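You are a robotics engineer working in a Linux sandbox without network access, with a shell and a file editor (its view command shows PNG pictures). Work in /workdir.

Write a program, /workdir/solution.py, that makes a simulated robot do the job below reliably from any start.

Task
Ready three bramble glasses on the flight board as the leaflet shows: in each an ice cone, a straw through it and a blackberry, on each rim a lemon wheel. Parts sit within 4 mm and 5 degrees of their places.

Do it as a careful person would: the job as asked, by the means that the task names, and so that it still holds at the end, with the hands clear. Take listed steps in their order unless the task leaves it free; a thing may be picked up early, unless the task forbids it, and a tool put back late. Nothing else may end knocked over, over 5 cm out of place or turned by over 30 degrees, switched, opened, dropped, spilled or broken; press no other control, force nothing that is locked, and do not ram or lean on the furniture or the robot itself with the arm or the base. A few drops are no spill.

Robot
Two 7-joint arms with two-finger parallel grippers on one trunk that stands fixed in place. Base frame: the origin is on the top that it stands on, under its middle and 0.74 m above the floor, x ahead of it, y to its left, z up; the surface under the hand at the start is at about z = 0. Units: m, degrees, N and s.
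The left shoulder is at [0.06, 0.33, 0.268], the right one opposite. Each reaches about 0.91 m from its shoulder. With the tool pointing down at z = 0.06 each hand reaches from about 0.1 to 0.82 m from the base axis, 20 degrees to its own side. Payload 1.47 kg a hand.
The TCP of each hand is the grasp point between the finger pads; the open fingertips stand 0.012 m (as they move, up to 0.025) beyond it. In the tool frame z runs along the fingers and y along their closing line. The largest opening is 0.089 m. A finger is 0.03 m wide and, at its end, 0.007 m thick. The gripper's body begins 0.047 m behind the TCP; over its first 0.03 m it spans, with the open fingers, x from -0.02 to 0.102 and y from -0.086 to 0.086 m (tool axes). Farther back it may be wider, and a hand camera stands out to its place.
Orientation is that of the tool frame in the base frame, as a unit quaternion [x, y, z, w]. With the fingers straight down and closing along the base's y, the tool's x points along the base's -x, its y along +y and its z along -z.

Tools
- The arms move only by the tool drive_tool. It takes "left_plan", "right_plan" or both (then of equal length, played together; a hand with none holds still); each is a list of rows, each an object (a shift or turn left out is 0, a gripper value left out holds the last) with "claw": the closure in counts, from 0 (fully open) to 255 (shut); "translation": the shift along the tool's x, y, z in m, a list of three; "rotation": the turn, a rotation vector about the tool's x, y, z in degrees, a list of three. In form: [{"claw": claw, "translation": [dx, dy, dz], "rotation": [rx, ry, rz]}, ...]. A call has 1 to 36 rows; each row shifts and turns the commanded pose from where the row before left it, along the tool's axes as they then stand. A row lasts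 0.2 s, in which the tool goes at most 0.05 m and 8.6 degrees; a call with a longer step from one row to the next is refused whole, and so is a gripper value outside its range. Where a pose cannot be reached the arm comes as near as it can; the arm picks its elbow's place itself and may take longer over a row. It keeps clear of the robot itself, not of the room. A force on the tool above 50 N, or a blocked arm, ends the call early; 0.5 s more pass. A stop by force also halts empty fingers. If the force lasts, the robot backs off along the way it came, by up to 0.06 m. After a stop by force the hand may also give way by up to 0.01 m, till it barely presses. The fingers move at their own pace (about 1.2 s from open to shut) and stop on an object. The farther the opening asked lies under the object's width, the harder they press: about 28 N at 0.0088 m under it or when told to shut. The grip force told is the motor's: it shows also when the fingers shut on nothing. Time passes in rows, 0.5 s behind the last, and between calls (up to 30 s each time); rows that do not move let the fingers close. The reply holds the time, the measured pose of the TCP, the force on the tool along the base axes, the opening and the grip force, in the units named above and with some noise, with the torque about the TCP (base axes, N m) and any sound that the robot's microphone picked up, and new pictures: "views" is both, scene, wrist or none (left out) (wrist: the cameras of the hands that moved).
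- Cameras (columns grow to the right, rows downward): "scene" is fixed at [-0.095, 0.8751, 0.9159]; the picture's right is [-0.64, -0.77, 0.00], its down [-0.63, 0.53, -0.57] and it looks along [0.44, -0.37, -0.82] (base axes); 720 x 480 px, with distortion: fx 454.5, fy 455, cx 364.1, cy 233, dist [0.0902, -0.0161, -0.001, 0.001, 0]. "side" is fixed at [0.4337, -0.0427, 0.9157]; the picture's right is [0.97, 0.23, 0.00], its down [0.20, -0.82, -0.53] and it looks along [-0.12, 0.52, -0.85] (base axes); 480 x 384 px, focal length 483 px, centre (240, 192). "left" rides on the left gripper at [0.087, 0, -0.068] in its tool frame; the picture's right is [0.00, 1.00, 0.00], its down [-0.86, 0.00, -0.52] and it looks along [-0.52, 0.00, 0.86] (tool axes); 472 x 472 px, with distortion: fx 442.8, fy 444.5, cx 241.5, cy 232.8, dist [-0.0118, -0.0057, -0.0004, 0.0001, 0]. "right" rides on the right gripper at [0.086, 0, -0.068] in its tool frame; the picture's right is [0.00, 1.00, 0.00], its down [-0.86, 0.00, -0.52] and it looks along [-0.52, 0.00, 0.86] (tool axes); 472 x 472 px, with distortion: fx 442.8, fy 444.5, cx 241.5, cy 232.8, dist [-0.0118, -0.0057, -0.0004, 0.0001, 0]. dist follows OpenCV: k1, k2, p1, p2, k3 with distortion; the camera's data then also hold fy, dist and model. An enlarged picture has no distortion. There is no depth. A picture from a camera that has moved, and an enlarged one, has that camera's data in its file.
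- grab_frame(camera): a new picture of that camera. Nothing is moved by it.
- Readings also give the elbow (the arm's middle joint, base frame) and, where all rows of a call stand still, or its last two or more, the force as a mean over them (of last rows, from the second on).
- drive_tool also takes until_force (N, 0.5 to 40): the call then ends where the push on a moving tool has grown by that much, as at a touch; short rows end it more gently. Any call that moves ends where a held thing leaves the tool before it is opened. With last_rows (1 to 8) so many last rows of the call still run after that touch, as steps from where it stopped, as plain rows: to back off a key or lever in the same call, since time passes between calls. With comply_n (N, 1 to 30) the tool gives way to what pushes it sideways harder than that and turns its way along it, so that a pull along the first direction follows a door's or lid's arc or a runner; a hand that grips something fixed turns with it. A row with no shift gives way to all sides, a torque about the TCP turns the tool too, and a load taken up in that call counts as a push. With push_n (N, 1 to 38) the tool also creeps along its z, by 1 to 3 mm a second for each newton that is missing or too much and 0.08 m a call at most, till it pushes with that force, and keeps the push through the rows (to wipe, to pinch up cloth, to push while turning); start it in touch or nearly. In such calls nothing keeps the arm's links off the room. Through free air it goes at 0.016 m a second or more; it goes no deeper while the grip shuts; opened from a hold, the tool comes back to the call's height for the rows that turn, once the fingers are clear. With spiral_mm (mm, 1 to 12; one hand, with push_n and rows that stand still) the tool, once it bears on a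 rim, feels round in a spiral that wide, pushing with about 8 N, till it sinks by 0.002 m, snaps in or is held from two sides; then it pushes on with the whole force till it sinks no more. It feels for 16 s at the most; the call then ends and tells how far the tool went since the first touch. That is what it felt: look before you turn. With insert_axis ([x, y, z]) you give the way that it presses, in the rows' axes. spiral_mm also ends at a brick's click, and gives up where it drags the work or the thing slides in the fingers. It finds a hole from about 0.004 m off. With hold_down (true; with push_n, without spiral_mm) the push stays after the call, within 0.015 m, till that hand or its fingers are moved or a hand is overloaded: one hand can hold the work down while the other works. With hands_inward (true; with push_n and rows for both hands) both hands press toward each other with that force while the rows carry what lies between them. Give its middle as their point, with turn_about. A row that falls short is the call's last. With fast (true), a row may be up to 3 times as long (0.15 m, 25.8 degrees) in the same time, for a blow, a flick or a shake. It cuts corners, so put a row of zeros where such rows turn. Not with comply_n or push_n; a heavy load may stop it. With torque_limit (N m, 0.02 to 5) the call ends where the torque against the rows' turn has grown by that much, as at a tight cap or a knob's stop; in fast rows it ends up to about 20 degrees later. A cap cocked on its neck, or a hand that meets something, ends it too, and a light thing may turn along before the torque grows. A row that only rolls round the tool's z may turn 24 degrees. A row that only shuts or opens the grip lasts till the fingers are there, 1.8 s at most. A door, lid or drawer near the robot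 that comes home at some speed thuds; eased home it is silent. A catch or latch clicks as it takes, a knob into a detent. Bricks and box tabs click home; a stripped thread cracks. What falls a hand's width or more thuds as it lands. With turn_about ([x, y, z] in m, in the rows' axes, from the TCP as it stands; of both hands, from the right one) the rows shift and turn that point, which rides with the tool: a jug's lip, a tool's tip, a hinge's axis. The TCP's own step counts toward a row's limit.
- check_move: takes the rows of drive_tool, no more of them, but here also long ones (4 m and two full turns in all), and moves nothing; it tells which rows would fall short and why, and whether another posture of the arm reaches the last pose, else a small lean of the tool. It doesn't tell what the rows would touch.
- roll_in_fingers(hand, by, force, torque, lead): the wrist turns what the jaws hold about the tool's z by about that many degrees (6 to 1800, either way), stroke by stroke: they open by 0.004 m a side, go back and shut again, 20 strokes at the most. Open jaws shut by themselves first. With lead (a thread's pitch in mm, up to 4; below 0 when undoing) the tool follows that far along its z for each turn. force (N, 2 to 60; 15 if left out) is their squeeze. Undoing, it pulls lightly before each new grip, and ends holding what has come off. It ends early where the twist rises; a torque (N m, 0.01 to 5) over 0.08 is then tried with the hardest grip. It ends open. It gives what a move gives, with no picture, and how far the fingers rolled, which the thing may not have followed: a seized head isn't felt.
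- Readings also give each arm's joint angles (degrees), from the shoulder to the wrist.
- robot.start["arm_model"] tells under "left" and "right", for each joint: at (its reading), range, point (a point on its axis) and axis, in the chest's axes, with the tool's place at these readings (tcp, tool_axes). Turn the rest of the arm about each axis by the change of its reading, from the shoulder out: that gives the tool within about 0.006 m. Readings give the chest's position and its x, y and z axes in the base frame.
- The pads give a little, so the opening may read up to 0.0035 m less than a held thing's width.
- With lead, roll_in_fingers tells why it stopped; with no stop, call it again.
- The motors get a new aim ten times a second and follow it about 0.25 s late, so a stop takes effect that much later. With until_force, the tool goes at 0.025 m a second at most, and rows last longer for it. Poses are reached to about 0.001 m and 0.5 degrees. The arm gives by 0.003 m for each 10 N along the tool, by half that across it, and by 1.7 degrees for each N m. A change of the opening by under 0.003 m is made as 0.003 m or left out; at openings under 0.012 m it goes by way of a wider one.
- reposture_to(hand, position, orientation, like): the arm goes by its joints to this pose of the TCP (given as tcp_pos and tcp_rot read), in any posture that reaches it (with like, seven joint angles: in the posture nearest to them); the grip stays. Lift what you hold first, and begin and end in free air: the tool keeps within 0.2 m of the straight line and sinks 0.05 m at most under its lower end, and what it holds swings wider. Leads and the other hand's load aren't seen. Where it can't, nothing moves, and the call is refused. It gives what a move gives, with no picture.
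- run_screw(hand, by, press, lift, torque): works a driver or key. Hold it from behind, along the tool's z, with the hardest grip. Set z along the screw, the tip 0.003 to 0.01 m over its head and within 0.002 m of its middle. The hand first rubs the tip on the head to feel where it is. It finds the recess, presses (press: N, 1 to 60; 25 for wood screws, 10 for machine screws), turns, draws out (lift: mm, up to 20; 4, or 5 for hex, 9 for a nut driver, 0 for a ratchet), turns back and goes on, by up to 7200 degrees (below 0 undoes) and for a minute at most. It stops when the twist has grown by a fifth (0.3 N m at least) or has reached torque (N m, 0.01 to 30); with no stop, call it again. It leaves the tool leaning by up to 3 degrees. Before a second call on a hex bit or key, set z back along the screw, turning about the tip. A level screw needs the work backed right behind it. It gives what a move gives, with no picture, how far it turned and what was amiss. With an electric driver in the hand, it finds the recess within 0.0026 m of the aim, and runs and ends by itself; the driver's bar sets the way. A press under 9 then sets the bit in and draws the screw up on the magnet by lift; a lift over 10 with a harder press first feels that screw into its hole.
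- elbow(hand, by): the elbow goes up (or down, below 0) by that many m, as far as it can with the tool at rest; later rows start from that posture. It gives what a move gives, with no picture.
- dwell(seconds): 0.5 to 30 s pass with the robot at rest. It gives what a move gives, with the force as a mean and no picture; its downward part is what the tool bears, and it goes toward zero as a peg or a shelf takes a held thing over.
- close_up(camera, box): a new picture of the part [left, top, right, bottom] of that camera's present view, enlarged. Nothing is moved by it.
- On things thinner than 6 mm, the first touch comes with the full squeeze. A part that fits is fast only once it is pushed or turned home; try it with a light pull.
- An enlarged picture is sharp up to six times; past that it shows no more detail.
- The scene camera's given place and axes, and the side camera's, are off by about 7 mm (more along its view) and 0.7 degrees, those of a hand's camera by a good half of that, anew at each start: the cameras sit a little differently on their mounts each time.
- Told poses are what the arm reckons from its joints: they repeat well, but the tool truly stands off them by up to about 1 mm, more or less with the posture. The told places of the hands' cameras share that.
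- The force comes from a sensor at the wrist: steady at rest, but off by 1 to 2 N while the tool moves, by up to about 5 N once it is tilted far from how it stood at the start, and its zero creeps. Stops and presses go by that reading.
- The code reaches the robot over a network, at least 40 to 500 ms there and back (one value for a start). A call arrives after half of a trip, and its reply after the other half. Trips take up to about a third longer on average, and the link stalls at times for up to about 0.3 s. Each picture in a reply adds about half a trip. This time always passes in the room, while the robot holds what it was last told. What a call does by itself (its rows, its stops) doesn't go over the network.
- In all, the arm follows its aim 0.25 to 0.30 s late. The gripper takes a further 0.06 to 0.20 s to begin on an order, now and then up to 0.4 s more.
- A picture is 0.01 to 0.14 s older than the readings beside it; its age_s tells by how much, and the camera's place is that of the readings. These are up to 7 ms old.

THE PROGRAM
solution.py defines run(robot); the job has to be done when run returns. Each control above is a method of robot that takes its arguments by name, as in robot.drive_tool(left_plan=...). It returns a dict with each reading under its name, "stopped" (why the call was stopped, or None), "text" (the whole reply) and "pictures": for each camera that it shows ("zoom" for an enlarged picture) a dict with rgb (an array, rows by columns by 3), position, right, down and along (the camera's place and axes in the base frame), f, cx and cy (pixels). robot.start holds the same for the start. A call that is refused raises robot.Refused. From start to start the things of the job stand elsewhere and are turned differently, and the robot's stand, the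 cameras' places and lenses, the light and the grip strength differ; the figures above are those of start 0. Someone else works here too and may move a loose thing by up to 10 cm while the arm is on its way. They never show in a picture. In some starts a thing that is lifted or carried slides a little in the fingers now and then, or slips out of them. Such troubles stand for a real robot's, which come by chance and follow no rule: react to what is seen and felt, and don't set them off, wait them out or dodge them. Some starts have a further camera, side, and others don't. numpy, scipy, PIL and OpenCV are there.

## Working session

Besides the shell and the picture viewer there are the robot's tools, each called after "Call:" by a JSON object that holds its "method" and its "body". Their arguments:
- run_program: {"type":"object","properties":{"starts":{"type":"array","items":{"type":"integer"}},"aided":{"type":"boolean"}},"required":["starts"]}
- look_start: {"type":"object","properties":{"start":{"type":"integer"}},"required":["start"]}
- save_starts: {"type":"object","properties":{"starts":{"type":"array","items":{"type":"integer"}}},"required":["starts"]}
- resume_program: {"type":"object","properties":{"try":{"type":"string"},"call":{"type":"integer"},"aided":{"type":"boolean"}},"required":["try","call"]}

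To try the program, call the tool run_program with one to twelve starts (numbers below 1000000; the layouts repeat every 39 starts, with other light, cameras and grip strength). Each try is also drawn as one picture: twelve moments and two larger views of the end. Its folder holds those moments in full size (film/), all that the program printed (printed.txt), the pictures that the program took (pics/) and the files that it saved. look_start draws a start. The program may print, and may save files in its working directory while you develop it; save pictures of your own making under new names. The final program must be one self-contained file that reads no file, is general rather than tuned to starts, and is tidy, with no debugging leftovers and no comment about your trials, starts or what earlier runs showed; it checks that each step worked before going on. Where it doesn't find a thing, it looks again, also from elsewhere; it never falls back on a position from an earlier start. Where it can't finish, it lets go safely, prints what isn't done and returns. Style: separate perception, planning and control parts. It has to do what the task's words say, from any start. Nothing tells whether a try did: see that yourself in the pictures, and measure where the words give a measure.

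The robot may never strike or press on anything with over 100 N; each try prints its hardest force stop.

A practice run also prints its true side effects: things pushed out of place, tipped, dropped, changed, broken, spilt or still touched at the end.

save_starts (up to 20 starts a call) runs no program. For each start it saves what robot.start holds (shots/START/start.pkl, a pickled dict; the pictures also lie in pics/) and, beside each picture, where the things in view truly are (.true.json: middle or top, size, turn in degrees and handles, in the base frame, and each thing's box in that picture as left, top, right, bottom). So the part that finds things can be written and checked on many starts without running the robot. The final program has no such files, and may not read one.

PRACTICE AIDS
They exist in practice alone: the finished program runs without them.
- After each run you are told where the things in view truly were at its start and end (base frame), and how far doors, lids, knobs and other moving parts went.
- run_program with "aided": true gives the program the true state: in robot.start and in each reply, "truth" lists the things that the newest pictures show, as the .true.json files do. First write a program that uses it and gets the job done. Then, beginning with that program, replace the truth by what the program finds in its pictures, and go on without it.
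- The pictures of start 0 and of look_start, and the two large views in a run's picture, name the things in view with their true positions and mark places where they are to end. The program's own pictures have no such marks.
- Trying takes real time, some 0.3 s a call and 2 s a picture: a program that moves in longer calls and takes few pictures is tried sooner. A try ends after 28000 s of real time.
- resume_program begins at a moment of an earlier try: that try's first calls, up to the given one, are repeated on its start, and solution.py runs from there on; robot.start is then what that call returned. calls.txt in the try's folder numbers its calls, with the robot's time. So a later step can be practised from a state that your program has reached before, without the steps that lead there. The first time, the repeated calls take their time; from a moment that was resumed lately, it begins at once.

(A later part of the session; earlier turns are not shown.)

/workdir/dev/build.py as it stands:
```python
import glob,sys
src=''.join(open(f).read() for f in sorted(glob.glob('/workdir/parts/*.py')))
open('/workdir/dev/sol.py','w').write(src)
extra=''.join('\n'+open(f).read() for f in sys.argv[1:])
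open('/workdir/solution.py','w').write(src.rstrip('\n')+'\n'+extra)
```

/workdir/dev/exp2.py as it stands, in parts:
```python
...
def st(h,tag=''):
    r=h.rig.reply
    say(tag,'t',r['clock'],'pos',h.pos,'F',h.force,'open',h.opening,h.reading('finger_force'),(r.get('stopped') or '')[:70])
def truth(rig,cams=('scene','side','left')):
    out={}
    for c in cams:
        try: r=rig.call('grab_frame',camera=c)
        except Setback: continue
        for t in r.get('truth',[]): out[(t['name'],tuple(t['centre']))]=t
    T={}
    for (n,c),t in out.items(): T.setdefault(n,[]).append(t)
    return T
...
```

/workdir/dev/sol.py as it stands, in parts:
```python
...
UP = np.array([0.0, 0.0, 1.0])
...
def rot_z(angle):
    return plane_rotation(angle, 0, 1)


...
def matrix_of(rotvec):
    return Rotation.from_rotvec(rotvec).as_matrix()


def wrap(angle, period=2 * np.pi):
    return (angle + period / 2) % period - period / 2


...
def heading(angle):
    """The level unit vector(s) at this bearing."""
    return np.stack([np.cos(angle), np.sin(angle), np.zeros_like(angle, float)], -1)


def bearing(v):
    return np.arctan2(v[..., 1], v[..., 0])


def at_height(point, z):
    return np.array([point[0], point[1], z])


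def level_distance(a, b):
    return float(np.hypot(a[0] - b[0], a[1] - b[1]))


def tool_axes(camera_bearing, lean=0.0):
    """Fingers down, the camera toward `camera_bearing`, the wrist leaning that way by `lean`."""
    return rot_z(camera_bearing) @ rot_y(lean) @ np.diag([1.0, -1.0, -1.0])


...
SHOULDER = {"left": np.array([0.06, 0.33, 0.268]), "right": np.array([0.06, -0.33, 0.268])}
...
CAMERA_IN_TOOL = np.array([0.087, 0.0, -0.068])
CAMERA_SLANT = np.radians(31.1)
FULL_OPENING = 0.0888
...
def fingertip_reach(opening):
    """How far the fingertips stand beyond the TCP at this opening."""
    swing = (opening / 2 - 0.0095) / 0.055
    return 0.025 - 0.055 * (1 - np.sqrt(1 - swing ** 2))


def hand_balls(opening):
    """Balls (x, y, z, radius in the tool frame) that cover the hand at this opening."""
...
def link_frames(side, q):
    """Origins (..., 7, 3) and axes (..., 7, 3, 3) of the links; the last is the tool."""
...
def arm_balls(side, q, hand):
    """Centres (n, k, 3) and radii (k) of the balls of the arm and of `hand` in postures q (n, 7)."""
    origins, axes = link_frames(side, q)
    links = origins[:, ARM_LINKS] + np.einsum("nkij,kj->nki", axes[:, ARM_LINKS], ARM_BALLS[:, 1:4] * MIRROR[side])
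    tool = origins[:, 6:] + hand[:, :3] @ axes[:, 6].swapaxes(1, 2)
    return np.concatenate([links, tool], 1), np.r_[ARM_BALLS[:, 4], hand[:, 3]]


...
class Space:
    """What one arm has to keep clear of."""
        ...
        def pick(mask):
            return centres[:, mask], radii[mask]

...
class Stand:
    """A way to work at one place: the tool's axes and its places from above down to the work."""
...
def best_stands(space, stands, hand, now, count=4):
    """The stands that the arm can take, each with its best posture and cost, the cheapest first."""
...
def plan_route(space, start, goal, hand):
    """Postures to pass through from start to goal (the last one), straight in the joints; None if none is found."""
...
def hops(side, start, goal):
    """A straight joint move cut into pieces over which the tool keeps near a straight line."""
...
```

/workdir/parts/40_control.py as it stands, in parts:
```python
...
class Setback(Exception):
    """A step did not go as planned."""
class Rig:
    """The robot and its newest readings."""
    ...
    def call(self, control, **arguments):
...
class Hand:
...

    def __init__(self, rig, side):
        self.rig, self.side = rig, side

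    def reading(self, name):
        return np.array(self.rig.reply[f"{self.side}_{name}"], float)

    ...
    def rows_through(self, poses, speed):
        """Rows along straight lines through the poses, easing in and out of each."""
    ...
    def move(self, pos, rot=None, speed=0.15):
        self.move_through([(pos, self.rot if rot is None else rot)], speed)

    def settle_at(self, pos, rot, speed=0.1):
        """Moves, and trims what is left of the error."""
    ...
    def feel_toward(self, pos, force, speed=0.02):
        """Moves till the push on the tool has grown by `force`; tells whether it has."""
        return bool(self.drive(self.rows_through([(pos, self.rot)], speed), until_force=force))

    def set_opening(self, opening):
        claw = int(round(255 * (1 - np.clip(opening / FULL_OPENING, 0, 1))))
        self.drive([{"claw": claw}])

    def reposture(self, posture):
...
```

View /workdir/dev/v.jpg

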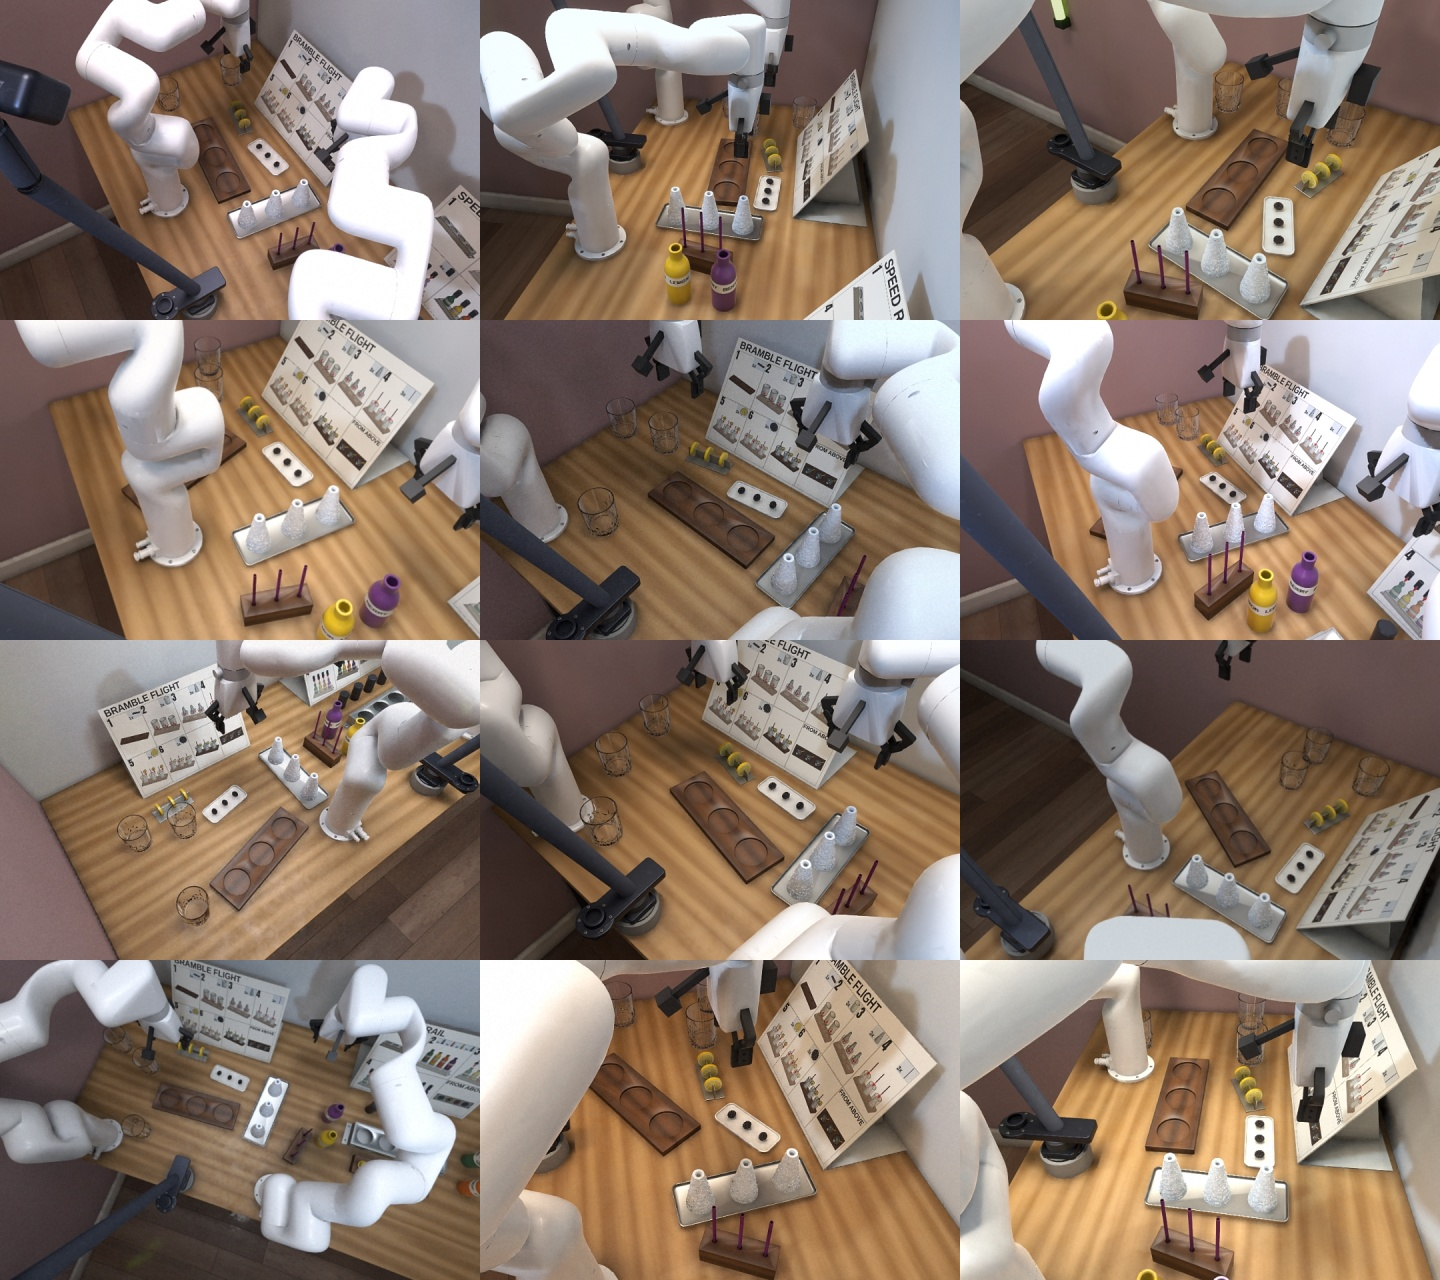

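View /workdir/runs/012_start0/film.png

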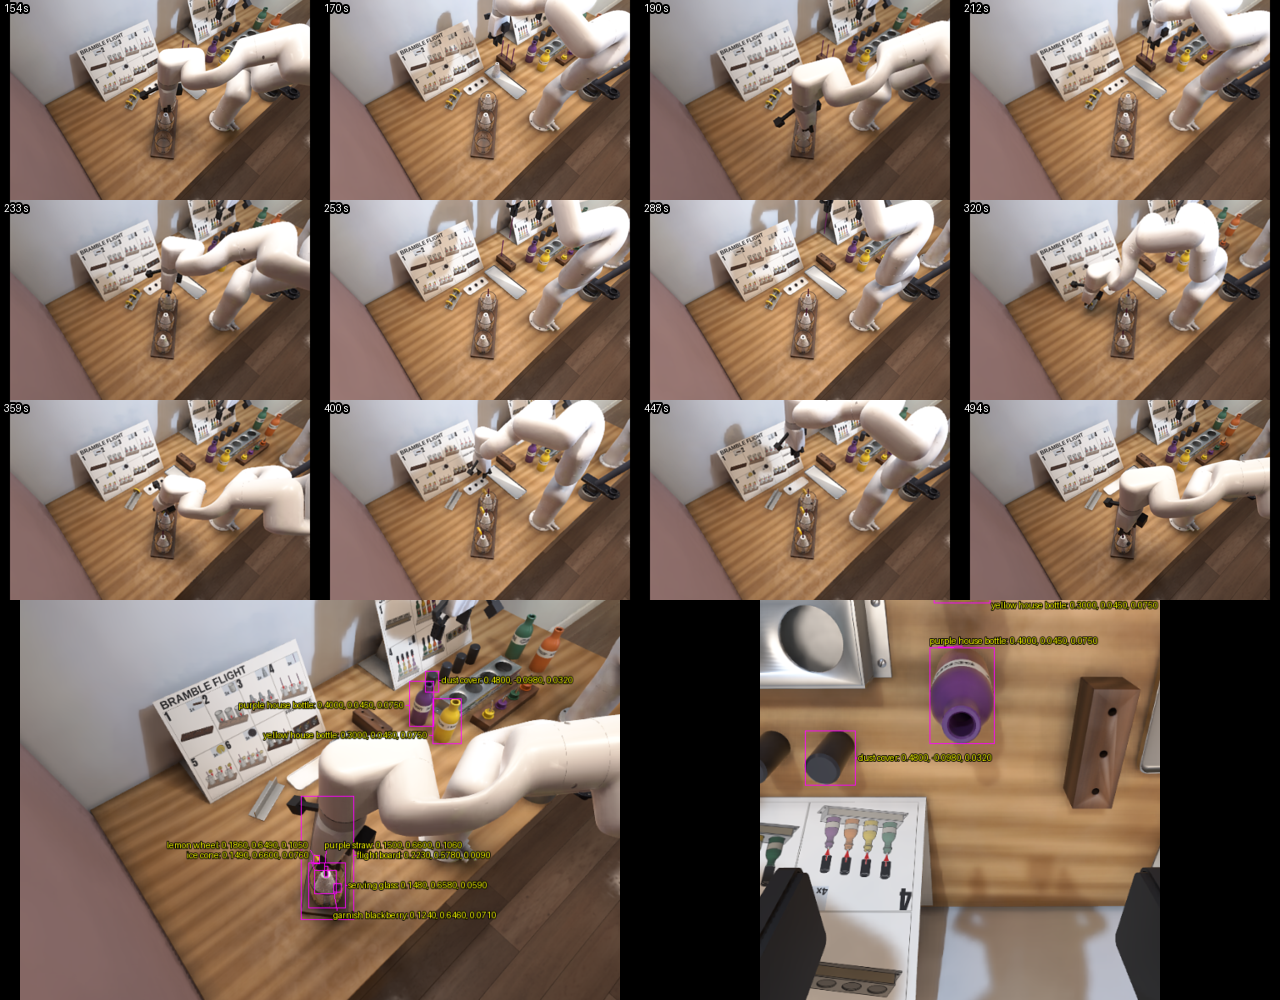

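```bash
cd /workdir && cat > parts/00_head.py <<'EOF'
"""Readies three bramble glasses on the flight board, in the order that the leaflet shows.

Parts of this file: measures, geometry, perception, planning, control, and the job itself.
Lengths are in m, angles in rad unless a name says otherwise; places are in the base frame.
"""
from dataclasses import dataclass, replace

import cv2
import numpy as np
from scipy import ndimage
from scipy.optimize import least_squares
from scipy.spatial.transform import Rotation

# ======================================================================================
# Measures of the parts, and their places according to the leaflet
# ======================================================================================

BOARD_LENGTH, BOARD_WIDTH, BOARD_TOP = 0.33, 0.11, 0.018
SEAT_PITCH, SEAT_RADIUS, SEAT_FLOOR = 0.11, 0.0372, 0.011
GLASS_HEIGHT, GLASS_RADIUS, RIM_RADIUS, GLASS_FLOOR = 0.096, 0.041, 0.0396, 0.015
CONE_HEIGHT, CONE_FOOT_RADIUS, CONE_TOP_RADIUS, FUNNEL_RADIUS = 0.1, 0.028, 0.0108, 0.0062
STRAW_LENGTH, STRAW_RADIUS = 0.16, 0.003
WHEEL_RADIUS, WHEEL_THICKNESS, SLOT_END = 0.021, 0.007, 0.002
BERRY_AXES = np.array([0.011, 0.0095, 0.009])

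RIM_HEIGHT = SEAT_FLOOR + GLASS_HEIGHT      # of a seated glass


@dataclass(frozen=True, eq=False)
class Kind:
    """A kind of part. Its own z is up when it stands; the origin is its middle."""
    name: str
    stock_height: float     # of its middle, where it is laid out
    final_height: float     # of its middle, when it is in place
    offset: float           # of its place from the glass's axis
    bearing: float          # of its place, from the board's long axis
    posts: tuple            # upright cylinders that cover it: x, radius, top
    balls: tuple            # balls that cover it: x, z, radius


GLASS = Kind("glass", 0.048, 0.059, 0.0, 0.0, ((0, 0.041, 0.048),), ((0, -0.026, 0.043), (0, 0.026, 0.046)))
CONE = Kind("ice cone", 0.054, 0.076, 0.0, 0.0,
            ((0, 0.0125, 0.05), (0, 0.0155, 0.04), (0, 0.021, 0.022), (0, 0.029, -0.01)),
            ((0, -0.037, 0.031), (0, 0, 0.024), (0, 0.035, 0.017)))
STRAW = Kind("straw", 0.088, 0.106, 0.0, 0.0, ((0, 0.004, 0.08),),
             tuple((0, z, 0.005) for z in np.arange(-0.077, 0.08, 0.014)))
WHEEL = Kind("lemon wheel", 0.032, 0.105, RIM_RADIUS, np.radians(34.4),
             tuple((x, 0.005, top) for x, top in ((-0.017, 0.015), (-0.008, 0.021), (0, 0.021), (0.008, 0.021),
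                                                  (0.017, 0.015))), ((0, 0, 0.021),))
BERRY = Kind("blackberry", 0.013, 0.085, 0.027, np.radians(241.5), ((0, 0.011, 0.009),), ((0, 0, 0.011),))
KINDS = (GLASS, CONE, STRAW, WHEEL, BERRY)      # in the leaflet's order

EOF
cat >> parts/10_geometry.py <<'EOF'
@dataclass(eq=False)
class Pose:
    pos: np.ndarray
    rot: np.ndarray

    def __matmul__(self, other):
        return Pose(self.pos + self.rot @ other.pos, self.rot @ other.rot)

    def inverse(self):
        return Pose(-self.pos @ self.rot, self.rot.T)

    def apply(self, points):
        return self.pos + np.asarray(points) @ self.rot.T

    def shifted(self, by):
        return Pose(self.pos + by, self.rot)

    @property
    def yaw(self):
        return float(bearing(self.rot[:, 0]))

    @property
    def tilt(self):
        return float(np.arccos(np.clip(self.rot[2, 2], -1, 1)))


def standing(pos, yaw=0.0):
    return Pose(np.asarray(pos, float), rot_z(yaw))


@dataclass(eq=False)
class Part:
    kind: Kind
    pose: Pose

    @property
    def pos(self):
        return self.pose.pos

    def balls(self):
        shape = np.array(self.kind.balls)
        return np.c_[self.pose.apply(shape[:, [0, 0, 1]] * [1, 0, 1]), shape[:, 2]]

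    def posts(self):
        if self.pose.tilt > 0.2:
            balls = self.balls()
            return np.c_[balls[:, :2], balls[:, 3], balls[:, 2] + balls[:, 3]]
        shape = np.array(self.kind.posts)
        tops = self.pose.apply(shape[:, [0, 0, 2]] * [1, 0, 1])
        return np.c_[tops[:, :2], shape[:, 1], tops[:, 2]]


EOF
cat > parts/21_room.py <<'EOF'
class Room:
    """The free part of the table, as far as it was seen: the side wall, the easels, the back wall."""
    EASEL_SLOPE, EASEL_TOP, CLUTTER_TOP, HOLDER_TOP = 0.57, 0.3, 0.19, 0.03
    YS = np.arange(-1.0, 1.3, 0.01)

    def __init__(self):
        self.wall_y = 0.48
        self.back_x = 0.66
        self.free_x = np.full(len(self.YS), 0.47)   # for each y, how far ahead the table is bare
        self.clutter_y = 2.0                        # to the right of this, unknown things may stand

    def gap(self, centres, radii):
        """The least gap (n) between balls (n, k, 3) and the room. Only thin parts may come down to the table."""
        x, y, z = centres[..., 0], centres[..., 1], centres[..., 2]
        column = np.clip(np.round((y - self.YS[0]) / 0.01).astype(int), 0, len(self.YS) - 1)
        free_x = ndimage.minimum_filter1d(self.free_x, 7)[column]
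        easel = np.maximum((free_x + self.EASEL_SLOPE * z - x) / np.hypot(1, self.EASEL_SLOPE), z - self.EASEL_TOP)
        clutter = np.maximum(y - self.clutter_y, z - self.CLUTTER_TOP)
        floor = z - np.where(radii >= 0.02, self.HOLDER_TOP, -0.03)
        gap = np.min([self.wall_y - y, self.back_x - x, easel, clutter, floor], 0)
        return (gap - radii).min(-1)


EOF
cat > parts/35_handling.py <<'EOF'
@dataclass(frozen=True)
class Grip:
    """How the fingers take a kind of part."""
    height: float       # of the point that the pads cover, in the part's frame
    bite: float         # how far the fingertips reach past that point
    wide: float         # the opening on the way in
    shut: float         # the opening asked for, which sets the squeeze
    holds: tuple        # the openings at which the fingers rest on the part
    loose: float        # the opening that lets go
    rise: float         # from the pick up to where the hand looks at the part
    descent: float      # from where the hand looks at the place down to it
    leans: tuple        # in degrees, the preferred one first


GRIPS = {
    GLASS: Grip(0.032, 0.012, FULL_OPENING, 0.07, (0.075, 0.084), FULL_OPENING, 0.11, 0.11, (0, -15, 15, -30, 30, -42)),
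    CONE: Grip(0.040, 0.013, 0.05, 0.0, (0.022, 0.036), 0.036, 0.11, 0.1, (0, -15, 15, -30, 30)),
    STRAW: Grip(0.065, 0.015, 0.026, 0.0045, (0.0048, 0.0075), 0.016, 0.085, 0.135, (0, -15, 15, -30, 30, -45)),
    WHEEL: Grip(0.0055, 0.0, 0.024, 0.004, (0.005, 0.009), 0.014, 0.09, 0.06, (0, -15, 15, -30, 30)),
    BERRY: Grip(0.0, 0.004, 0.032, 0.018, (0.0185, 0.025), 0.028, 0.09, 0.06, (0, -15, 15, -30, 30)),
}


def grasp_of(kind, turn, lean):
    """The tool's pose in the part's frame."""
    grip, rot = GRIPS[kind], tool_axes(turn, lean)
    return Pose(grip.height * UP + rot[:, 2] * (grip.bite - fingertip_reach(grip.holds[0])), rot)


def grasp_turns(part):
    """The bearings of the camera, in the part's frame, from which the part can be taken."""
    if part.kind is WHEEL:
        return np.array([0, np.pi])
    if part.kind is BERRY:
        return np.array([0.5, -0.5]) * np.pi
    return np.radians(np.arange(0.0, 360, 15))


def final_poses(kind, centre, board_yaw):
    """The poses that the leaflet allows for a part in the glass whose axis is at `centre`."""
    direction = board_yaw + kind.bearing
    pos = at_height(centre, kind.final_height) + kind.offset * heading(direction)
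    if kind is WHEEL:
        return [standing(pos, direction + turn) for turn in (0, np.pi)]
    if kind is BERRY:
        return [standing(pos, direction + turn) for turn in (np.pi / 2, -np.pi / 2)]
    return [standing(pos, direction + turn) for turn in np.radians(np.arange(0.0, 360, 15))]


def release_pose(kind, final):
    """Where a part is let go: the fingers do not fit between cone and glass, so a berry drops the last bit."""
    return final.shifted((RIM_HEIGHT + 0.0055 - kind.final_height) * UP) if kind is BERRY else final


def pick_stands(part, lean):
    stands = []
    for turn in grasp_turns(part):
        grasp = grasp_of(part.kind, turn, lean)
        tool = part.pose @ grasp
        stands.append(Stand(tool.rot, [tool.pos + GRIPS[part.kind].rise * UP, tool.pos], note=grasp))
    return stands


def place_stands(kind, finals, grasp):
    stands = []
    for final in finals:
        tool = release_pose(kind, final) @ grasp
        stands.append(Stand(tool.rot, [tool.pos + GRIPS[kind].descent * UP, tool.pos], note=final))
    return stands


def plan_pick(part, finals, pick_space, place_space, now):
    """Stands to take the part from, such that it can be put in its place afterwards; the best first."""
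    grip, options = GRIPS[part.kind], []
    for rank, lean in enumerate(np.radians(grip.leans)):
        penalty = 0.5 * abs(lean) + 0.02 * rank
        if options and options[0].cost < penalty + 1.2:
            break
        picks = best_stands(pick_space, pick_stands(part, lean), hand_balls(grip.wide), now)
        if not picks:
            continue
        places = best_stands(place_space, place_stands(part.kind, finals, picks[0].note), hand_balls(grip.loose),
                             picks[0].posture, count=1)
        options += [replace(pick, cost=pick.cost + place.cost + penalty) for pick in picks for place in places]
        options.sort(key=lambda stand: stand.cost)
    return options


def look_stands(point, distances, slants=(0.0, 0.25)):
    """Stands from which the camera looks at the point, slanted from the vertical by about `slants`."""
    stands = []
    for rank, distance in enumerate(distances):
        for slant in slants:
            for turn in np.radians(np.arange(0.0, 360, 30)):
                rot = tool_axes(turn, slant - CAMERA_SLANT)
                along = rot @ [-np.sin(CAMERA_SLANT), 0, np.cos(CAMERA_SLANT)]
                place = point - distance * along - rot @ CAMERA_IN_TOOL
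                stands.append(Stand(rot, [place], cost=0.5 * rank + 2 * abs(slant - slants[0])))
    return stands


EOF
cat > dev/plantest.py <<'EOF'
import sys,time; sys.path.insert(0,'dev')
from sol import *; from lay import truth; import pickle
np.set_printoptions(precision=2,suppress=True,linewidth=170)
NAMES={'serving glass':GLASS,'ice cone':CONE,'purple straw':STRAW,'lemon wheel':WHEEL,'garnish blackberry':BERRY}
def room_of(T):
    r=Room(); cy=np.mean([t['centre'][1] for t in T['ice cone']]); r.wall_y=cy+.715
    fx=max(max(t['centre'][0] for t in T['lemon wheel']),max(t['centre'][0] for t in T['garnish blackberry']))+.05
    r.back_x=fx+.19; r.free_x[:]=r.back_x; r.free_x[(r.YS>cy+.04)&(r.YS<cy+.48)]=fx; r.free_x[r.YS<cy-.2]=fx
    r.clutter_y=min(t['centre'][1] for t in T['purple straw'])-.06
    return r
PARK=np.radians([-75,-20,0,110,0,90,0.])
def test(s):
    T=truth(s); room=room_of(T); t0=time.time()
    if any(len(T.get(n,[]))!=3 for n in NAMES): print(s,'missing',{n:len(T.get(n,[])) for n in NAMES})
    b=T['flight board'][0]; yaw=np.radians(b['yaw']); seats=[np.array(b['centre'])+i*.11*heading(yaw) for i in (-1,0,1)]
    seats.sort(key=lambda p:level_distance(p,SHOULDER['left']))
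    c,r=arm_balls('right',PARK[None],hand_balls(.0888)); other=np.c_[c[0],r]
    res=[]
    for flip in (0,np.pi):
        loose=[Part(k,standing(t['centre'],np.radians(t['yaw']))) for n,k in NAMES.items() for t in T[n]]
        placed=[]; now=np.radians([0,-23,0,128,0,75,0.]); line=''
        sp=lambda skip: Space('left',room,np.vstack([p.posts() for p in loose+placed if p not in skip]),other)
        for kind in KINDS:
            line+=' | '
            for i,seat in enumerate(seats):
                cand=[p for p in loose if p.kind is kind]
                if not cand: continue
                part=min(cand,key=lambda p:level_distance(p.pos,seat))
                finals=final_poses(kind,seat,yaw+flip)
                own=[p for p in placed if level_distance(p.pos,seat)<.01 and (p.kind is GLASS or kind is STRAW)]
                if flip and kind in (GLASS,CONE,STRAW):
                    loose.remove(part); placed.append(Part(kind,finals[0])); continue
                o=plan_pick(part,finals,sp([part]),sp([part]+own),now)
                if not o: line+=' XXX'; 
                else:
                    r1=plan_route(sp([]),now,o[0].posture,hand_balls(GRIPS[kind].wide))
                    pl=best_stands(sp([part]+own),place_stands(kind,finals,o[0].note),hand_balls(GRIPS[kind].loose),o[0].posture)
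                    load=np.vstack([hand_balls(GRIPS[kind].holds[1]),Part(kind,o[0].note.inverse()).balls()])
                    r2=plan_route(sp([part]),o[0].posture,pl[0].posture,load) if pl else None
                    lean=np.degrees(np.arcsin(-o[0].note.rot[2,0]))
                    line+=' %.1f/%d/%s%s'%(o[0].cost,round(lean),len(r1) if r1 else 'N',len(r2) if r2 else 'N')
                    if pl: now=pl[0].posture
                loose.remove(part); placed.append(Part(kind,finals[0]))
        res.append(line)
    print(s,res[0],'  FLIP',res[1][9:],round(time.time()-t0),flush=True)
if __name__=='__main__':
    print(link_frames('right',PARK)[0][[3,6]])
    for s in map(int,sys.argv[1:]): test(s)
EOF
python dev/build.py && export OMP_NUM_THREADS=1 OPENBLAS_NUM_THREADS=1 && (timeout 500 python dev/plantest.py 0 35 7 4 21 > dev/p1.txt 2>&1 & timeout 500 python dev/plantest.py 10 3 38 6 19 26 > dev/p2.txt 2>&1; wait; cat dev/p1.txt dev/p2.txt)
```

```text
[[ 0.05 -0.28  0.56]
 [ 0.16 -0.69  0.39]]
0  |  0.5/0/11 0.5/0/11 0.5/0/11 |  0.9/0/11 0.3/0/12 0.5/0/11 |  1.2/0/11 1.2/0/11 0.6/0/11 |  2.4/0/12 2.2/-15/22 1.8/-15/22 |  3.5/0/21 3.4/0/11 3.1/0/21   FLIP  |  2.2/0/11 2.2/0/11 1.6/0/11 |  4.1/0/12 3.4/0/22 3.1/0/22 8
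35  |  1.2/0/12 1.9/30/22 1.4/-15/11 |  1.3/0/12 1.2/-15/11 0.5/0/11 |  1.3/-15/11 1.3/0/11 0.7/0/11 |  2.9/15/11 2.4/0/11 1.6/0/11 |  6.0/0/12 4.9/-15/22 4.0/0/22   FLIP  |  3.5/0/12 3.7/0/22 2.3/-15/42 |  4.1/15/21 3.5/15/11 3.4/0/11 9
7  |  1.2/0/11 1.0/0/11 0.5/0/11 |  1.3/-30/11 0.7/0/11 0.4/0/11 |  1.6/-15/11 1.2/0/11 0.5/0/11 |  3.0/15/11 2.5/0/21 1.6/30/21 |  3.3/-30/21 3.6/-15/11 2.9/-30/11   FLIP  |  2.9/30/11 2.6/0/11 1.9/-15/21 |  3.9/-30/12 3.8/0/22 3.0/0/22 9
4  |  1.3/0/12 1.4/15/21 1.3/0/11 |  1.0/15/11 0.8/0/11 0.4/0/11 |  1.2/0/11 0.9/0/11 0.6/0/11 |  3.9/0/12 3.6/0/22 2.5/-15/22 |  4.0/-30/32 3.4/-30/22 3.4/-30/22   FLIP  |  2.7/-15/12 2.6/-15/12 1.9/15/21 |  XXX 4.2/-15/22 3.7/0/21 12
21  |  0.3/0/11 0.9/30/12 1.2/15/12 |  0.6/0/11 0.7/0/11 0.7/0/11 |  7.1/30/11 3.9/-45/12 1.3/-15/11 |  2.4/0/11 2.3/0/11 1.8/0/11 |  4.3/0/22 3.6/-15/22 3.4/-15/23   FLIP  |  2.4/0/12 1.9/-15/22 1.6/-15/21 |  3.6/0/31 3.4/0/11 3.2/15/11 9
[[ 0.05 -0.28  0.56]
 [ 0.16 -0.69  0.39]]
10  |  1.1/-15/11 2.1/30/11 1.1/0/12 |  0.6/0/11 0.8/0/12 0.7/0/11 |  3.0/30/11 1.7/-15/11 0.8/-15/11 |  2.2/0/11 2.4/0/11 1.9/0/21 |  3.8/-15/22 3.5/-15/22 3.3/-30/33   FLIP  |  2.3/0/13 2.3/0/21 1.4/-15/21 |  3.5/0/21 3.4/0/11 3.2/0/11 9
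3  |  1.2/0/12 1.4/30/22 0.4/0/12 |  0.9/0/11 0.8/0/11 0.5/0/11 |  0.8/0/11 0.9/0/11 0.6/0/11 |  3.0/-15/12 3.4/0/22 2.0/0/22 |  3.5/15/31 3.2/0/11 3.0/0/11   FLIP  |  2.4/0/11 2.5/0/11 1.9/0/11 |  4.3/0/22 4.6/-15/22 3.8/0/23 9
38  |  0.4/0/11 1.0/15/11 1.2/30/12 |  0.5/0/11 0.4/0/12 0.4/0/11 |  0.6/0/11 0.7/0/11 0.6/0/11 |  2.8/0/12 2.4/0/22 1.7/0/21 |  3.5/0/21 4.4/30/11 3.1/15/11   FLIP  |  2.2/0/11 2.2/0/11 1.7/0/21 |  5.0/15/22 4.6/-30/22 4.0/-30/33 9
6  |  1.3/0/11 1.2/0/11 1.0/-15/11 |  0.9/15/11 0.5/0/11 0.3/0/11 |  1.6/15/12 0.8/0/11 0.6/0/11 |  2.9/-15/12 2.7/0/22 1.9/15/21 |  5.7/0/22 3.9/0/22 3.1/0/21   FLIP  |  XXX 2.8/0/12 2.0/0/22 |  3.4/15/22 3.3/15/22 3.1/0/22 8
19  |  0.7/0/11 0.9/0/11 0.9/0/11 |  1.3/-15/11 0.5/0/12 0.4/0/12 |  1.2/0/12 0.4/0/11 1.0/0/12 |  2.6/0/12 2.6/0/22 1.6/-30/22 |  3.5/0/22 3.3/15/21 3.3/-15/11   FLIP  |  2.3/0/11 2.2/0/11 1.8/0/11 |  4.1/15/12 4.1/0/22 3.9/-15/22 8
26  |  1.2/-30/11 0.4/0/11 1.0/0/11 |  1.3/-15/11 0.9/0/11 0.8/0/11 |  1.5/-15/11 1.2/-15/11 1.2/-30/11 |  4.5/0/1N 3.0/0/24 1.5/-15/23 |  3.8/15/21 3.5/0/11 3.4/0/21   FLIP  |  2.7/15/11 2.2/0/11 1.4/15/11 |  4.4/-15/22 4.3/0/23 3.5/-30/22 16
```

```bash
cd /workdir && df -h . | tail -1 && du -sh runs/012_start0 && cat > parts/20_view.py <<'EOF'
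# ======================================================================================
# Perception: pictures
# ======================================================================================

class View:
    """A picture with its camera. `mount` (shift and rotation vector, tool axes) corrects a hand camera's place."""

    def __init__(self, picture, tool, opening, mount=np.zeros(6)):
        self.picture, self.tool, self.opening = picture, tool, opening
        self.rgb = np.asarray(picture["rgb"])
        self.focal = np.array([picture["f"], picture.get("fy", picture["f"])])
        self.centre = np.array([picture["cx"], picture["cy"]])
        self.dist = np.array(picture.get("dist", np.zeros(5)), float)
        told_axes = np.array([picture["right"], picture["down"], picture["along"]]).T
        self.pos = np.array(picture["position"]) + tool.rot @ mount[:3]
        self.axes = matrix_of(tool.rot @ mount[3:]) @ told_axes

    def remounted(self, mount):
        return View(self.picture, self.tool, self.opening, mount)

    def depth(self, points):
        return (points - self.pos) @ self.axes[:, 2]

    def project(self, points):
        local = (points - self.pos) @ self.axes
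        plain = np.clip(local[..., :2] / np.maximum(local[..., 2:], 1e-3), -1.5, 1.5)
        x, y = plain[..., 0], plain[..., 1]
        k1, k2, p1, p2, _ = self.dist
        r2 = x * x + y * y
        scale = 1 + k1 * r2 + k2 * r2 * r2
        bent = np.stack([x * scale + 2 * p1 * x * y + p2 * (r2 + 2 * x * x),
                         y * scale + p1 * (r2 + 2 * y * y) + 2 * p2 * x * y], -1)
        return self.centre + self.focal * bent


EOF
cat >> parts/40_control.py <<'EOF'
EOF
python - <<'EOF'
s=open('/workdir/parts/40_control.py').read()
s=s.replace('''    def __init__(self, rig, side):
        self.rig, self.side = rig, side
''','''    def __init__(self, rig, side):
        self.rig, self.side = rig, side
        self.mount = np.zeros(6)    # the correction of its camera's place
''')
s=s.replace('''    @property
    def posture(self):''','''    @property
    def pose(self):
        return Pose(self.pos, self.rot)

    @property
    def posture(self):''')
s=s.rstrip('\n')+'''

    def can_reach(self, poses):
        rows = self.rows_through(poses, 0.2)[:self.MAX_ROWS]
        return "fall short" not in self.rig.call("check_move", **{f"{self.side}_plan": rows})["text"]

    def view(self):
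        picture = self.rig.call("grab_frame", camera=self.side)["pictures"][self.side]
        return View(picture, self.pose, self.opening, self.mount)


'''
open('/workdir/parts/40_control.py','w').write(s)
EOF
cat > dev/job_aided.py <<'EOF'
import pickle
np.set_printoptions(precision=4,suppress=True,linewidth=170)
LOG=open('log.txt','w'); REC=[]
NAMES={'serving glass':GLASS,'ice cone':CONE,'purple straw':STRAW,'lemon wheel':WHEEL,'garnish blackberry':BERRY}
PARKED = {"right": np.radians([-75, -20, 0, 110, 0, 90, 0.0]), "left": np.radians([0, -45, 0, 120, 0, 110, 0.0])}
def say(*a): print(*a,file=LOG,flush=True)
class Job:
    def __init__(self, robot):
        self.rig=Rig(robot); self.hands={s:Hand(self.rig,s) for s in SHOULDER}
        self.room=Room(); self.loose=[]; self.placed=[]; self.board=None
        self.n=0; call=self.rig.call
        def counted(control,**a):
            r=call(control,**a); self.n+=1
            if 'heard' in r['text'] or (r['stopped'] and 'asked' not in r['stopped']): say('   !!',self.n,r.get('clock'),control,r['stopped'],[l for l in r['text'].split('\n') if 'heard' in l],self.hands['left'].pos)
            return r
        self.rig.call=counted
    def see(self,hand,tag):
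        v=hand.view(); v.truth=self.rig.reply.get('truth',[])
        REC.append(dict(n=self.n,tag=tag,truth=v.truth,tool=(v.tool.pos,v.tool.rot),opening=v.opening,cam={k:x for k,x in v.picture.items() if k!='rgb'},q=hand.posture))
        pickle.dump(REC,open('rec.pkl','wb')); return v
    def true_part(self,v,kind,near,reach=0.13):
        c=[t for t in v.truth if NAMES.get(t['name']) is kind and np.linalg.norm(np.array(t['centre'])-near)<reach]
        return min(c,key=lambda t:np.linalg.norm(np.array(t['centre'])-near)) if c else None
    def space(self,hand,skip=()):
        other=self.hands['right' if hand.side=='left' else 'left']
        c,r=arm_balls(other.side,other.posture[None],hand_balls(other.opening))
        posts=[p.posts() for p in self.loose+self.placed if p not in skip]
        return Space(hand.side,self.room,np.vstack(posts) if posts else np.zeros((0,4)),np.c_[c[0],r])
    def travel(self,hand,stands,balls,skip=()):
        for stand in stands:
            route=plan_route(self.space(hand,skip),hand.posture,stand.posture,balls)
            if route is None: say('   no route'); continue
            for goal in route:
                for q in hops(hand.side,hand.posture,goal): hand.reposture(q)
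            d=np.degrees(np.abs(hand.posture-stand.posture).max())
            if d>3: say('   posture off',d.round(1),np.degrees(stand.posture).round(),np.degrees(hand.posture).round())
            if len(stand.path)>1 and not hand.can_reach([(p,stand.rot) for p in stand.path]): say('   cannot reach',self.rig.reply['text'][:300]); continue
            return stand
        raise Setback('no way there')
    def look(self,hand,point,distances,slants=(0,.25,.5),tag='look'):
        balls=hand_balls(hand.opening)
        self.travel(hand,best_stands(self.space(hand),look_stands(np.array(point,float),distances,slants),balls,hand.posture),balls)
        return self.see(hand,tag)
    def absorb(self,v):
        for t in v.truth:
            if t['name']=='flight board': self.board=standing(at_height(t['centre'],0),np.radians(t['yaw']))
            k=NAMES.get(t['name'])
            if k and not any(p.kind is k and level_distance(p.pos,t['centre'])<.01 for p in self.loose+self.placed): self.loose.append(Part(k,standing(t['centre'],np.radians(t['yaw']))))
    def survey(self):
        L,R=self.hands['left'],self.hands['right']
        c,r=arm_balls('left',L.posture[None],hand_balls(.0888)); self.room.wall_y=max(.48,(c[0][:,1]+r).max()+.02)
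        self.travel(R,[Stand(None,[None],posture=PARKED['right'])],hand_balls(.0888))
        self.absorb(self.look(L,(.3,.6,0),(.55,.6),(.55,.7),'wall'))
        v=self.rig.call('grab_frame',camera='scene'); cy=[t['centre'][1] for t in v['truth']+self.rig.robot.start['truth'] if t['name']=='ice cone']
        wall=np.mean(cy)+.715; self.room.wall_y=wall
        for i in range(4):
            for x in ((.18,.42),(.42,.18))[i%2]:
                try: self.absorb(self.look(L,(x,wall-.16-.24*i,0),(.48,.54),tag='survey'))
                except Setback as e: say('survey',x,i,e)
        r=self.room; cy=wall-.715; fx=max(p.pos[0] for p in self.loose if p.kind in (WHEEL,BERRY))+.05
        r.back_x=fx+.19; r.free_x[:]=r.back_x; r.free_x[(r.YS>cy+.04)&(r.YS<cy+.48)]=fx; r.free_x[r.YS<cy-.2]=fx
        r.clutter_y=min(p.pos[1] for p in self.loose)-.06
        say('found',[sum(p.kind is k for p in self.loose) for k in KINDS])
        self.look(L,((fx+.08),cy+.36,.1),(.33,),(.6,.8),'leaflet')
    def seats(self): return sorted([self.board.apply([i*SEAT_PITCH,0,0]) for i in (-1,0,1)],key=lambda p:level_distance(p,SHOULDER['left']))
    def calibrate(self):
        L=self.hands['left']; balls=hand_balls(.0888); p=self.board.pos*.5+self.seats()[2]*.5; out=bearing(p-SHOULDER['left'])
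        for a,z,lean in ((-110,.22,0),(0,.22,0),(110,.22,0),(45,.14,-20),(-45,.3,-20)):
            R=tool_axes(out+np.radians(a),np.radians(lean))
            st=[Stand(tool_axes(out+np.radians(a+d),np.radians(lean)),[p+UP*(z+dz)],cost=abs(d)/30+dz*10) for d in (0,-20,20,-40,40) for dz in (0,.05)]
            try: self.travel(L,best_stands(self.space(L),st,balls,L.posture),balls); self.see(L,'calib')
            except Setback as e: say('calib',a,e)
    def rel(self,hand,tag,kind,held):
        v=self.see(hand,tag); exp=hand.pose@held; t=self.true_part(v,kind,exp.pos,.04)
        if t is None: say('  ',tag,'not seen'); return held
        d=(np.array(t['centre'])-exp.pos)@hand.rot
        dy=np.degrees(wrap(np.radians(t['yaw'])-exp.yaw,np.pi)) if kind in (WHEEL,BERRY) else 0
        if np.linalg.norm(d)>.0017 or t['tilt']>1 or abs(dy)>2: say('  ',tag,'SHIFT',(d*1000).round(1),'tilt',t['tilt'],'dyaw',round(dy,1),'open',hand.opening,hand.reading('finger_force'),'call',self.n)
        return Pose(held.pos+d,held.rot) if np.linalg.norm(d)>.001 else held
    def install(self,kind,seat,yaw):
        h=self.hands['left']; g=GRIPS[kind]
        part=min((p for p in self.loose if p.kind is kind),key=lambda p:level_distance(p.pos,seat))
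        gl=[p for p in self.placed if p.kind is GLASS and level_distance(p.pos,seat)<.01]
        cn=[p for p in self.placed if p.kind is CONE and level_distance(p.pos,seat)<.01]
        centre=cn[0].pos if kind is STRAW and cn else gl[0].pos if gl else seat
        finals=final_poses(kind,centre,yaw); own=gl+(cn if kind is STRAW else [])
        for attempt in range(5):
            h.set_opening(g.wide)
            stand=self.travel(h,plan_pick(part,finals,self.space(h,[part]),self.space(h,[part]+own),h.posture),hand_balls(g.wide))
            grasp=stand.note; moved=False
            for stage,rise in (('hover',g.rise),('near',{GLASS:.04,CONE:.035,STRAW:.04,WHEEL:.028,BERRY:.028}[kind])):
                tool=part.pose@grasp; h.settle_at(tool.pos+rise*UP,tool.rot)
                t=self.true_part(self.see(h,kind.name+' '+stage),kind,part.pos)
                others=[p for p in self.loose if p is not part and p.kind is kind]
                if t is None or any(level_distance(p.pos,t['centre'])<.005 for p in others):
                    v=self.look(h,part.pos,(.4,),tag='refind'); c=[t for t in v.truth if NAMES.get(t['name']) is kind and not any(level_distance(p.pos,t['centre'])<.005 for p in others+self.placed if p.kind is kind)]
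                    t=min(c,key=lambda t:level_distance(t['centre'],part.pos))
                d=level_distance(part.pos,t['centre']); old=part.pos
                part.pose=standing(t['centre'],np.radians(t['yaw']) if kind in (WHEEL,BERRY) else part.pose.yaw)
                if t['tilt']>8: say('  FALLEN',kind.name,t,'call',self.n); self.look(h,part.pos,(.25,),tag='fallen'); self.loose.remove(part); return
                if d>.003: say('  MOVED',kind.name,stage,old,'->',part.pos,'tilt',t['tilt'],'call',self.n)
                if d>.01: moved=True; h.move(h.pos+UP*.04); break
            if moved: continue
            tool=part.pose@grasp; h.settle_at(tool.pos+rise*UP,tool.rot)
            if h.feel_toward(tool.pos,3): say('  touched on the way down',h.pos-tool.pos,h.force)
            h.set_opening(g.shut); self.see(h,kind.name+' gripped'); o,f=h.opening,h.reading('finger_force')
            held=h.pose.inverse()@part.pose; z0=h.pos[2]
            try:
                h.move(h.pos+g.rise*UP,speed=.1); held=self.rel(h,kind.name+' lifted',kind,held)
                load=np.vstack([hand_balls(h.opening),Part(kind,held).balls()])
                st=self.travel(h,best_stands(self.space(h,[part]+own),place_stands(kind,finals,grasp),hand_balls(g.loose),h.posture),load,[part])
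                final=release_pose(kind,st.note)
                held=self.rel(h,kind.name+' arrived',kind,held)
                tool=final@held.inverse(); h.settle_at(tool.pos+UP*{GLASS:.015,CONE:.012,STRAW:.108,WHEEL:.028,BERRY:.012}[kind],tool.rot)
                held=self.rel(h,kind.name+' poised',kind,held)
                tool=final@held.inverse(); h.settle_at(at_height(tool.pos,h.pos[2]),tool.rot)
                touched=h.feel_toward(tool.pos-UP*(0 if kind is BERRY else .004),3,.015)
            except Setback as e:
                say('  LOST',kind.name,e,'rise',round(h.pos[2]-z0,3),'call',self.n); self.rig.call('dwell',seconds=1); h.set_opening(g.wide); h.move(h.pos+UP*.03)
                v=self.look(h,part.pos,(.35,),tag='after drop'); say('   ',[(t['centre'],t['yaw'],t['tilt']) for t in v.truth if NAMES.get(t['name']) is kind],'was',part.pos); continue
            dz=(h.pos-tool.pos)[2]; F=h.force
            h.set_opening(g.loose); self.see(h,kind.name+' released'); h.move(h.pos+UP*(.06 if kind is STRAW else g.descent),speed=.1)
            t=self.true_part(self.see(h,kind.name+' placed'),kind,st.note.pos)
            say(kind.name,'lean',round(np.degrees(np.arcsin(-grasp.rot[2,0]))),'grip',o,f,'touch',touched,round(dz*1000,1),F,'err',t and ((np.array(t['centre'])-st.note.pos)*1000).round(1),t and t['tilt'],t and kind in(WHEEL,BERRY) and round(np.degrees(wrap(np.radians(t['yaw'])-st.note.yaw,np.pi))),'call',self.n)
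            self.loose.remove(part); self.placed.append(Part(kind,standing(t['centre'],st.note.yaw) if t else st.note)); return
def run(robot):
    j=Job(robot); j.survey(); j.calibrate(); h=j.hands['left']
    yaw=j.board.yaw
    if np.cos(yaw+WHEEL.bearing-bearing(j.board.pos-SHOULDER['left']))<0: yaw+=np.pi
    for kind in KINDS:
        for seat in j.seats():
            try: j.install(kind,seat,yaw)
            except (Setback,ValueError) as e: say('FAILED',kind.name,repr(e),'call',j.n); h.set_opening(GRIPS[kind].wide); h.move(h.pos+UP*.05)
    h.set_opening(.0888)
    for seat in j.seats(): j.look(h,seat+UP*.1,(.24,.3),tag='final')
    j.look(h,j.board.pos+UP*.1,(.42,),tag='final all')
EOF
python dev/build.py dev/job_aided.py
```

```text
/dev/vda        252G  1.7G   80G   2% /
19M	runs/012_start0
```

Call:
{"method": "run_program", "body": {"starts": [1,35], "aided": true}}

```text
start 1: the program crashed; ended at 0 s after 0 calls; force stops 0; side effects: none; picture: runs/013_start1/film.png
truly, at the start (base frame, m): flight board middle [0.258, 0.394, 0.009], turned -96.0 degrees; serving glass middle [0.085, 0.576, 0.048], turned -146.0 degrees; ice cone middle [0.231, 0.142, 0.054], turned -97.0 degrees; purple straw middle [0.242, -0.007, 0.088], turned -101.0 degrees; garnish blackberry middle [0.405, 0.357, 0.013], turned -4.0 degrees; lemon wheel middle [0.424, 0.542, 0.032], turned -12.0 degrees; serving glass middle [0.232, 0.691, 0.048], turned 21.0 degrees; ice cone middle [0.32, 0.131, 0.054], turned -27.0 degrees; purple straw middle [0.286, -0.015, 0.088], turned -101.0 degrees; garnish blackberry middle [0.41, 0.311, 0.013], turned 5.0 degrees; lemon wheel middle [0.414, 0.498, 0.032], turned -12.0 degrees; serving glass middle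 [0.487, 0.688, 0.048], turned -118.0 degrees; ice cone middle [0.41, 0.12, 0.054], turned 43.0 degrees; purple straw middle [0.331, -0.024, 0.088], turned -101.0 degrees; garnish blackberry middle [0.416, 0.266, 0.013], turned 14.0 degrees; lemon wheel middle [0.405, 0.454, 0.032], turned -12.0 degrees
truly, at the end (base frame, m): flight board middle [0.258, 0.394, 0.009], turned -96.0 degrees; serving glass middle [0.085, 0.576, 0.048], turned -146.0 degrees; ice cone middle [0.231, 0.142, 0.054], turned -97.0 degrees; purple straw middle [0.242, -0.007, 0.088], turned -101.0 degrees; garnish blackberry middle [0.405, 0.357, 0.013], turned -4.0 degrees; lemon wheel middle [0.424, 0.542, 0.032], turned -12.0 degrees; serving glass middle [0.232, 0.691, 0.048], turned 21.0 degrees; ice cone middle [0.32, 0.131, 0.054], turned -27.0 degrees; purple straw middle [0.286, -0.015, 0.088], turned -101.0 degrees; garnish blackberry middle [0.41, 0.311, 0.013], turned 5.0 degrees; lemon wheel middle [0.414, 0.498, 0.032], turned -12.0 degrees; serving glass middle [0.487, 0.688, 0.048], turned -118.0 degrees; ice cone middle [0.41, 0.12, 0.054], turned 43.0 degrees; purple straw middle [0.331, -0.024, 0.088], turned -101.0 degrees; garnish blackberry middle [0.416, 0.266, 0.013], turned 14.0 degrees; lemon wheel middle [0.405, 0.454, 0.032], turned -12.0 degrees
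Traceback (most recent call last):
  File "solution.py", line 883, in run
    j=Job(robot); j.survey(); j.calibrate(); h=j.hands['left']
                  ~~~~~~~~^^
  File "solution.py", line 808, in survey
    self.travel(R,[Stand(None,[None],posture=PARKED['right'])],hand_balls(.0888))
    ~~~~~~~~~~~^^^^^^^^^^^^^^^^^^^^^^^^^^^^^^^^^^^^^^^^^^^^^^^^^^^^^^^^^^^^^^^^^^
  File "solution.py", line 795, in travel
    raise Setback('no way there')
<run_path>.Setback: no way there

start 35: the program crashed; ended at 0 s after 0 calls; force stops 0; side effects: none; picture: runs/013_start35/film.png
truly, at the start (base frame, m): flight board middle [0.215, 0.204, 0.009], turned -91.0 degrees; serving glass middle [0.06, 0.441, 0.048], turned 162.0 degrees; ice cone middle [0.237, -0.058, 0.054], turned -93.0 degrees; purple straw middle [0.252, -0.194, 0.088], turned -105.0 degrees; garnish blackberry middle [0.41, 0.136, 0.013], turned -10.0 degrees; lemon wheel middle [0.363, 0.294, 0.032], turned 20.0 degrees; serving glass middle [0.382, 0.401, 0.048], turned -103.0 degrees; ice cone middle [0.327, -0.062, 0.054], turned -23.0 degrees; purple straw middle [0.295, -0.206, 0.088], turned -105.0 degrees; garnish blackberry middle [0.41, 0.09, 0.013], turned -1.0 degrees; lemon wheel middle [0.379, 0.252, 0.032], turned 20.0 degrees; serving glass middle [0.378, 0.574, 0.048], turned 130.0 degrees; ice cone middle [0.416, -0.066, 0.054], turned 47.0 degrees; purple straw middle [0.339, -0.218, 0.088], turned -105.0 degrees; garnish blackberry middle [0.41, 0.044, 0.013], turned 8.0 degrees; lemon wheel middle [0.394, 0.21, 0.032], turned 20.0 degrees
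truly, at the end (base frame, m): flight board middle [0.215, 0.204, 0.009], turned -91.0 degrees; serving glass middle [0.06, 0.441, 0.048], turned 162.0 degrees; ice cone middle [0.237, -0.058, 0.054], turned -93.0 degrees; purple straw middle [0.252, -0.194, 0.088], turned -105.0 degrees; garnish blackberry middle [0.41, 0.136, 0.013], turned -10.0 degrees; lemon wheel middle [0.363, 0.294, 0.032], turned 20.0 degrees; serving glass middle [0.382, 0.401, 0.048], turned -103.0 degrees; ice cone middle [0.327, -0.062, 0.054], turned -23.0 degrees; purple straw middle [0.295, -0.206, 0.088], turned -105.0 degrees; garnish blackberry middle [0.41, 0.09, 0.013], turned -1.0 degrees; lemon wheel middle [0.379, 0.252, 0.032], turned 20.0 degrees; serving glass middle [0.378, 0.574, 0.048], turned 130.0 degrees; ice cone middle [0.416, -0.066, 0.054], turned 47.0 degrees; purple straw middle [0.339, -0.218, 0.088], turned -105.0 degrees; garnish blackberry middle [0.41, 0.044, 0.013], turned 8.0 degrees; lemon wheel middle [0.394, 0.21, 0.032], turned 20.0 degrees
Traceback (most recent call last):
  File "solution.py", line 883, in run
    j=Job(robot); j.survey(); j.calibrate(); h=j.hands['left']
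                  ~~~~~~~~^^
  File "solution.py", line 808, in survey
    self.travel(R,[Stand(None,[None],posture=PARKED['right'])],hand_balls(.0888))
    ~~~~~~~~~~~^^^^^^^^^^^^^^^^^^^^^^^^^^^^^^^^^^^^^^^^^^^^^^^^^^^^^^^^^^^^^^^^^^
  File "solution.py", line 795, in travel
    raise Setback('no way there')
<run_path>.Setback: no way there
```

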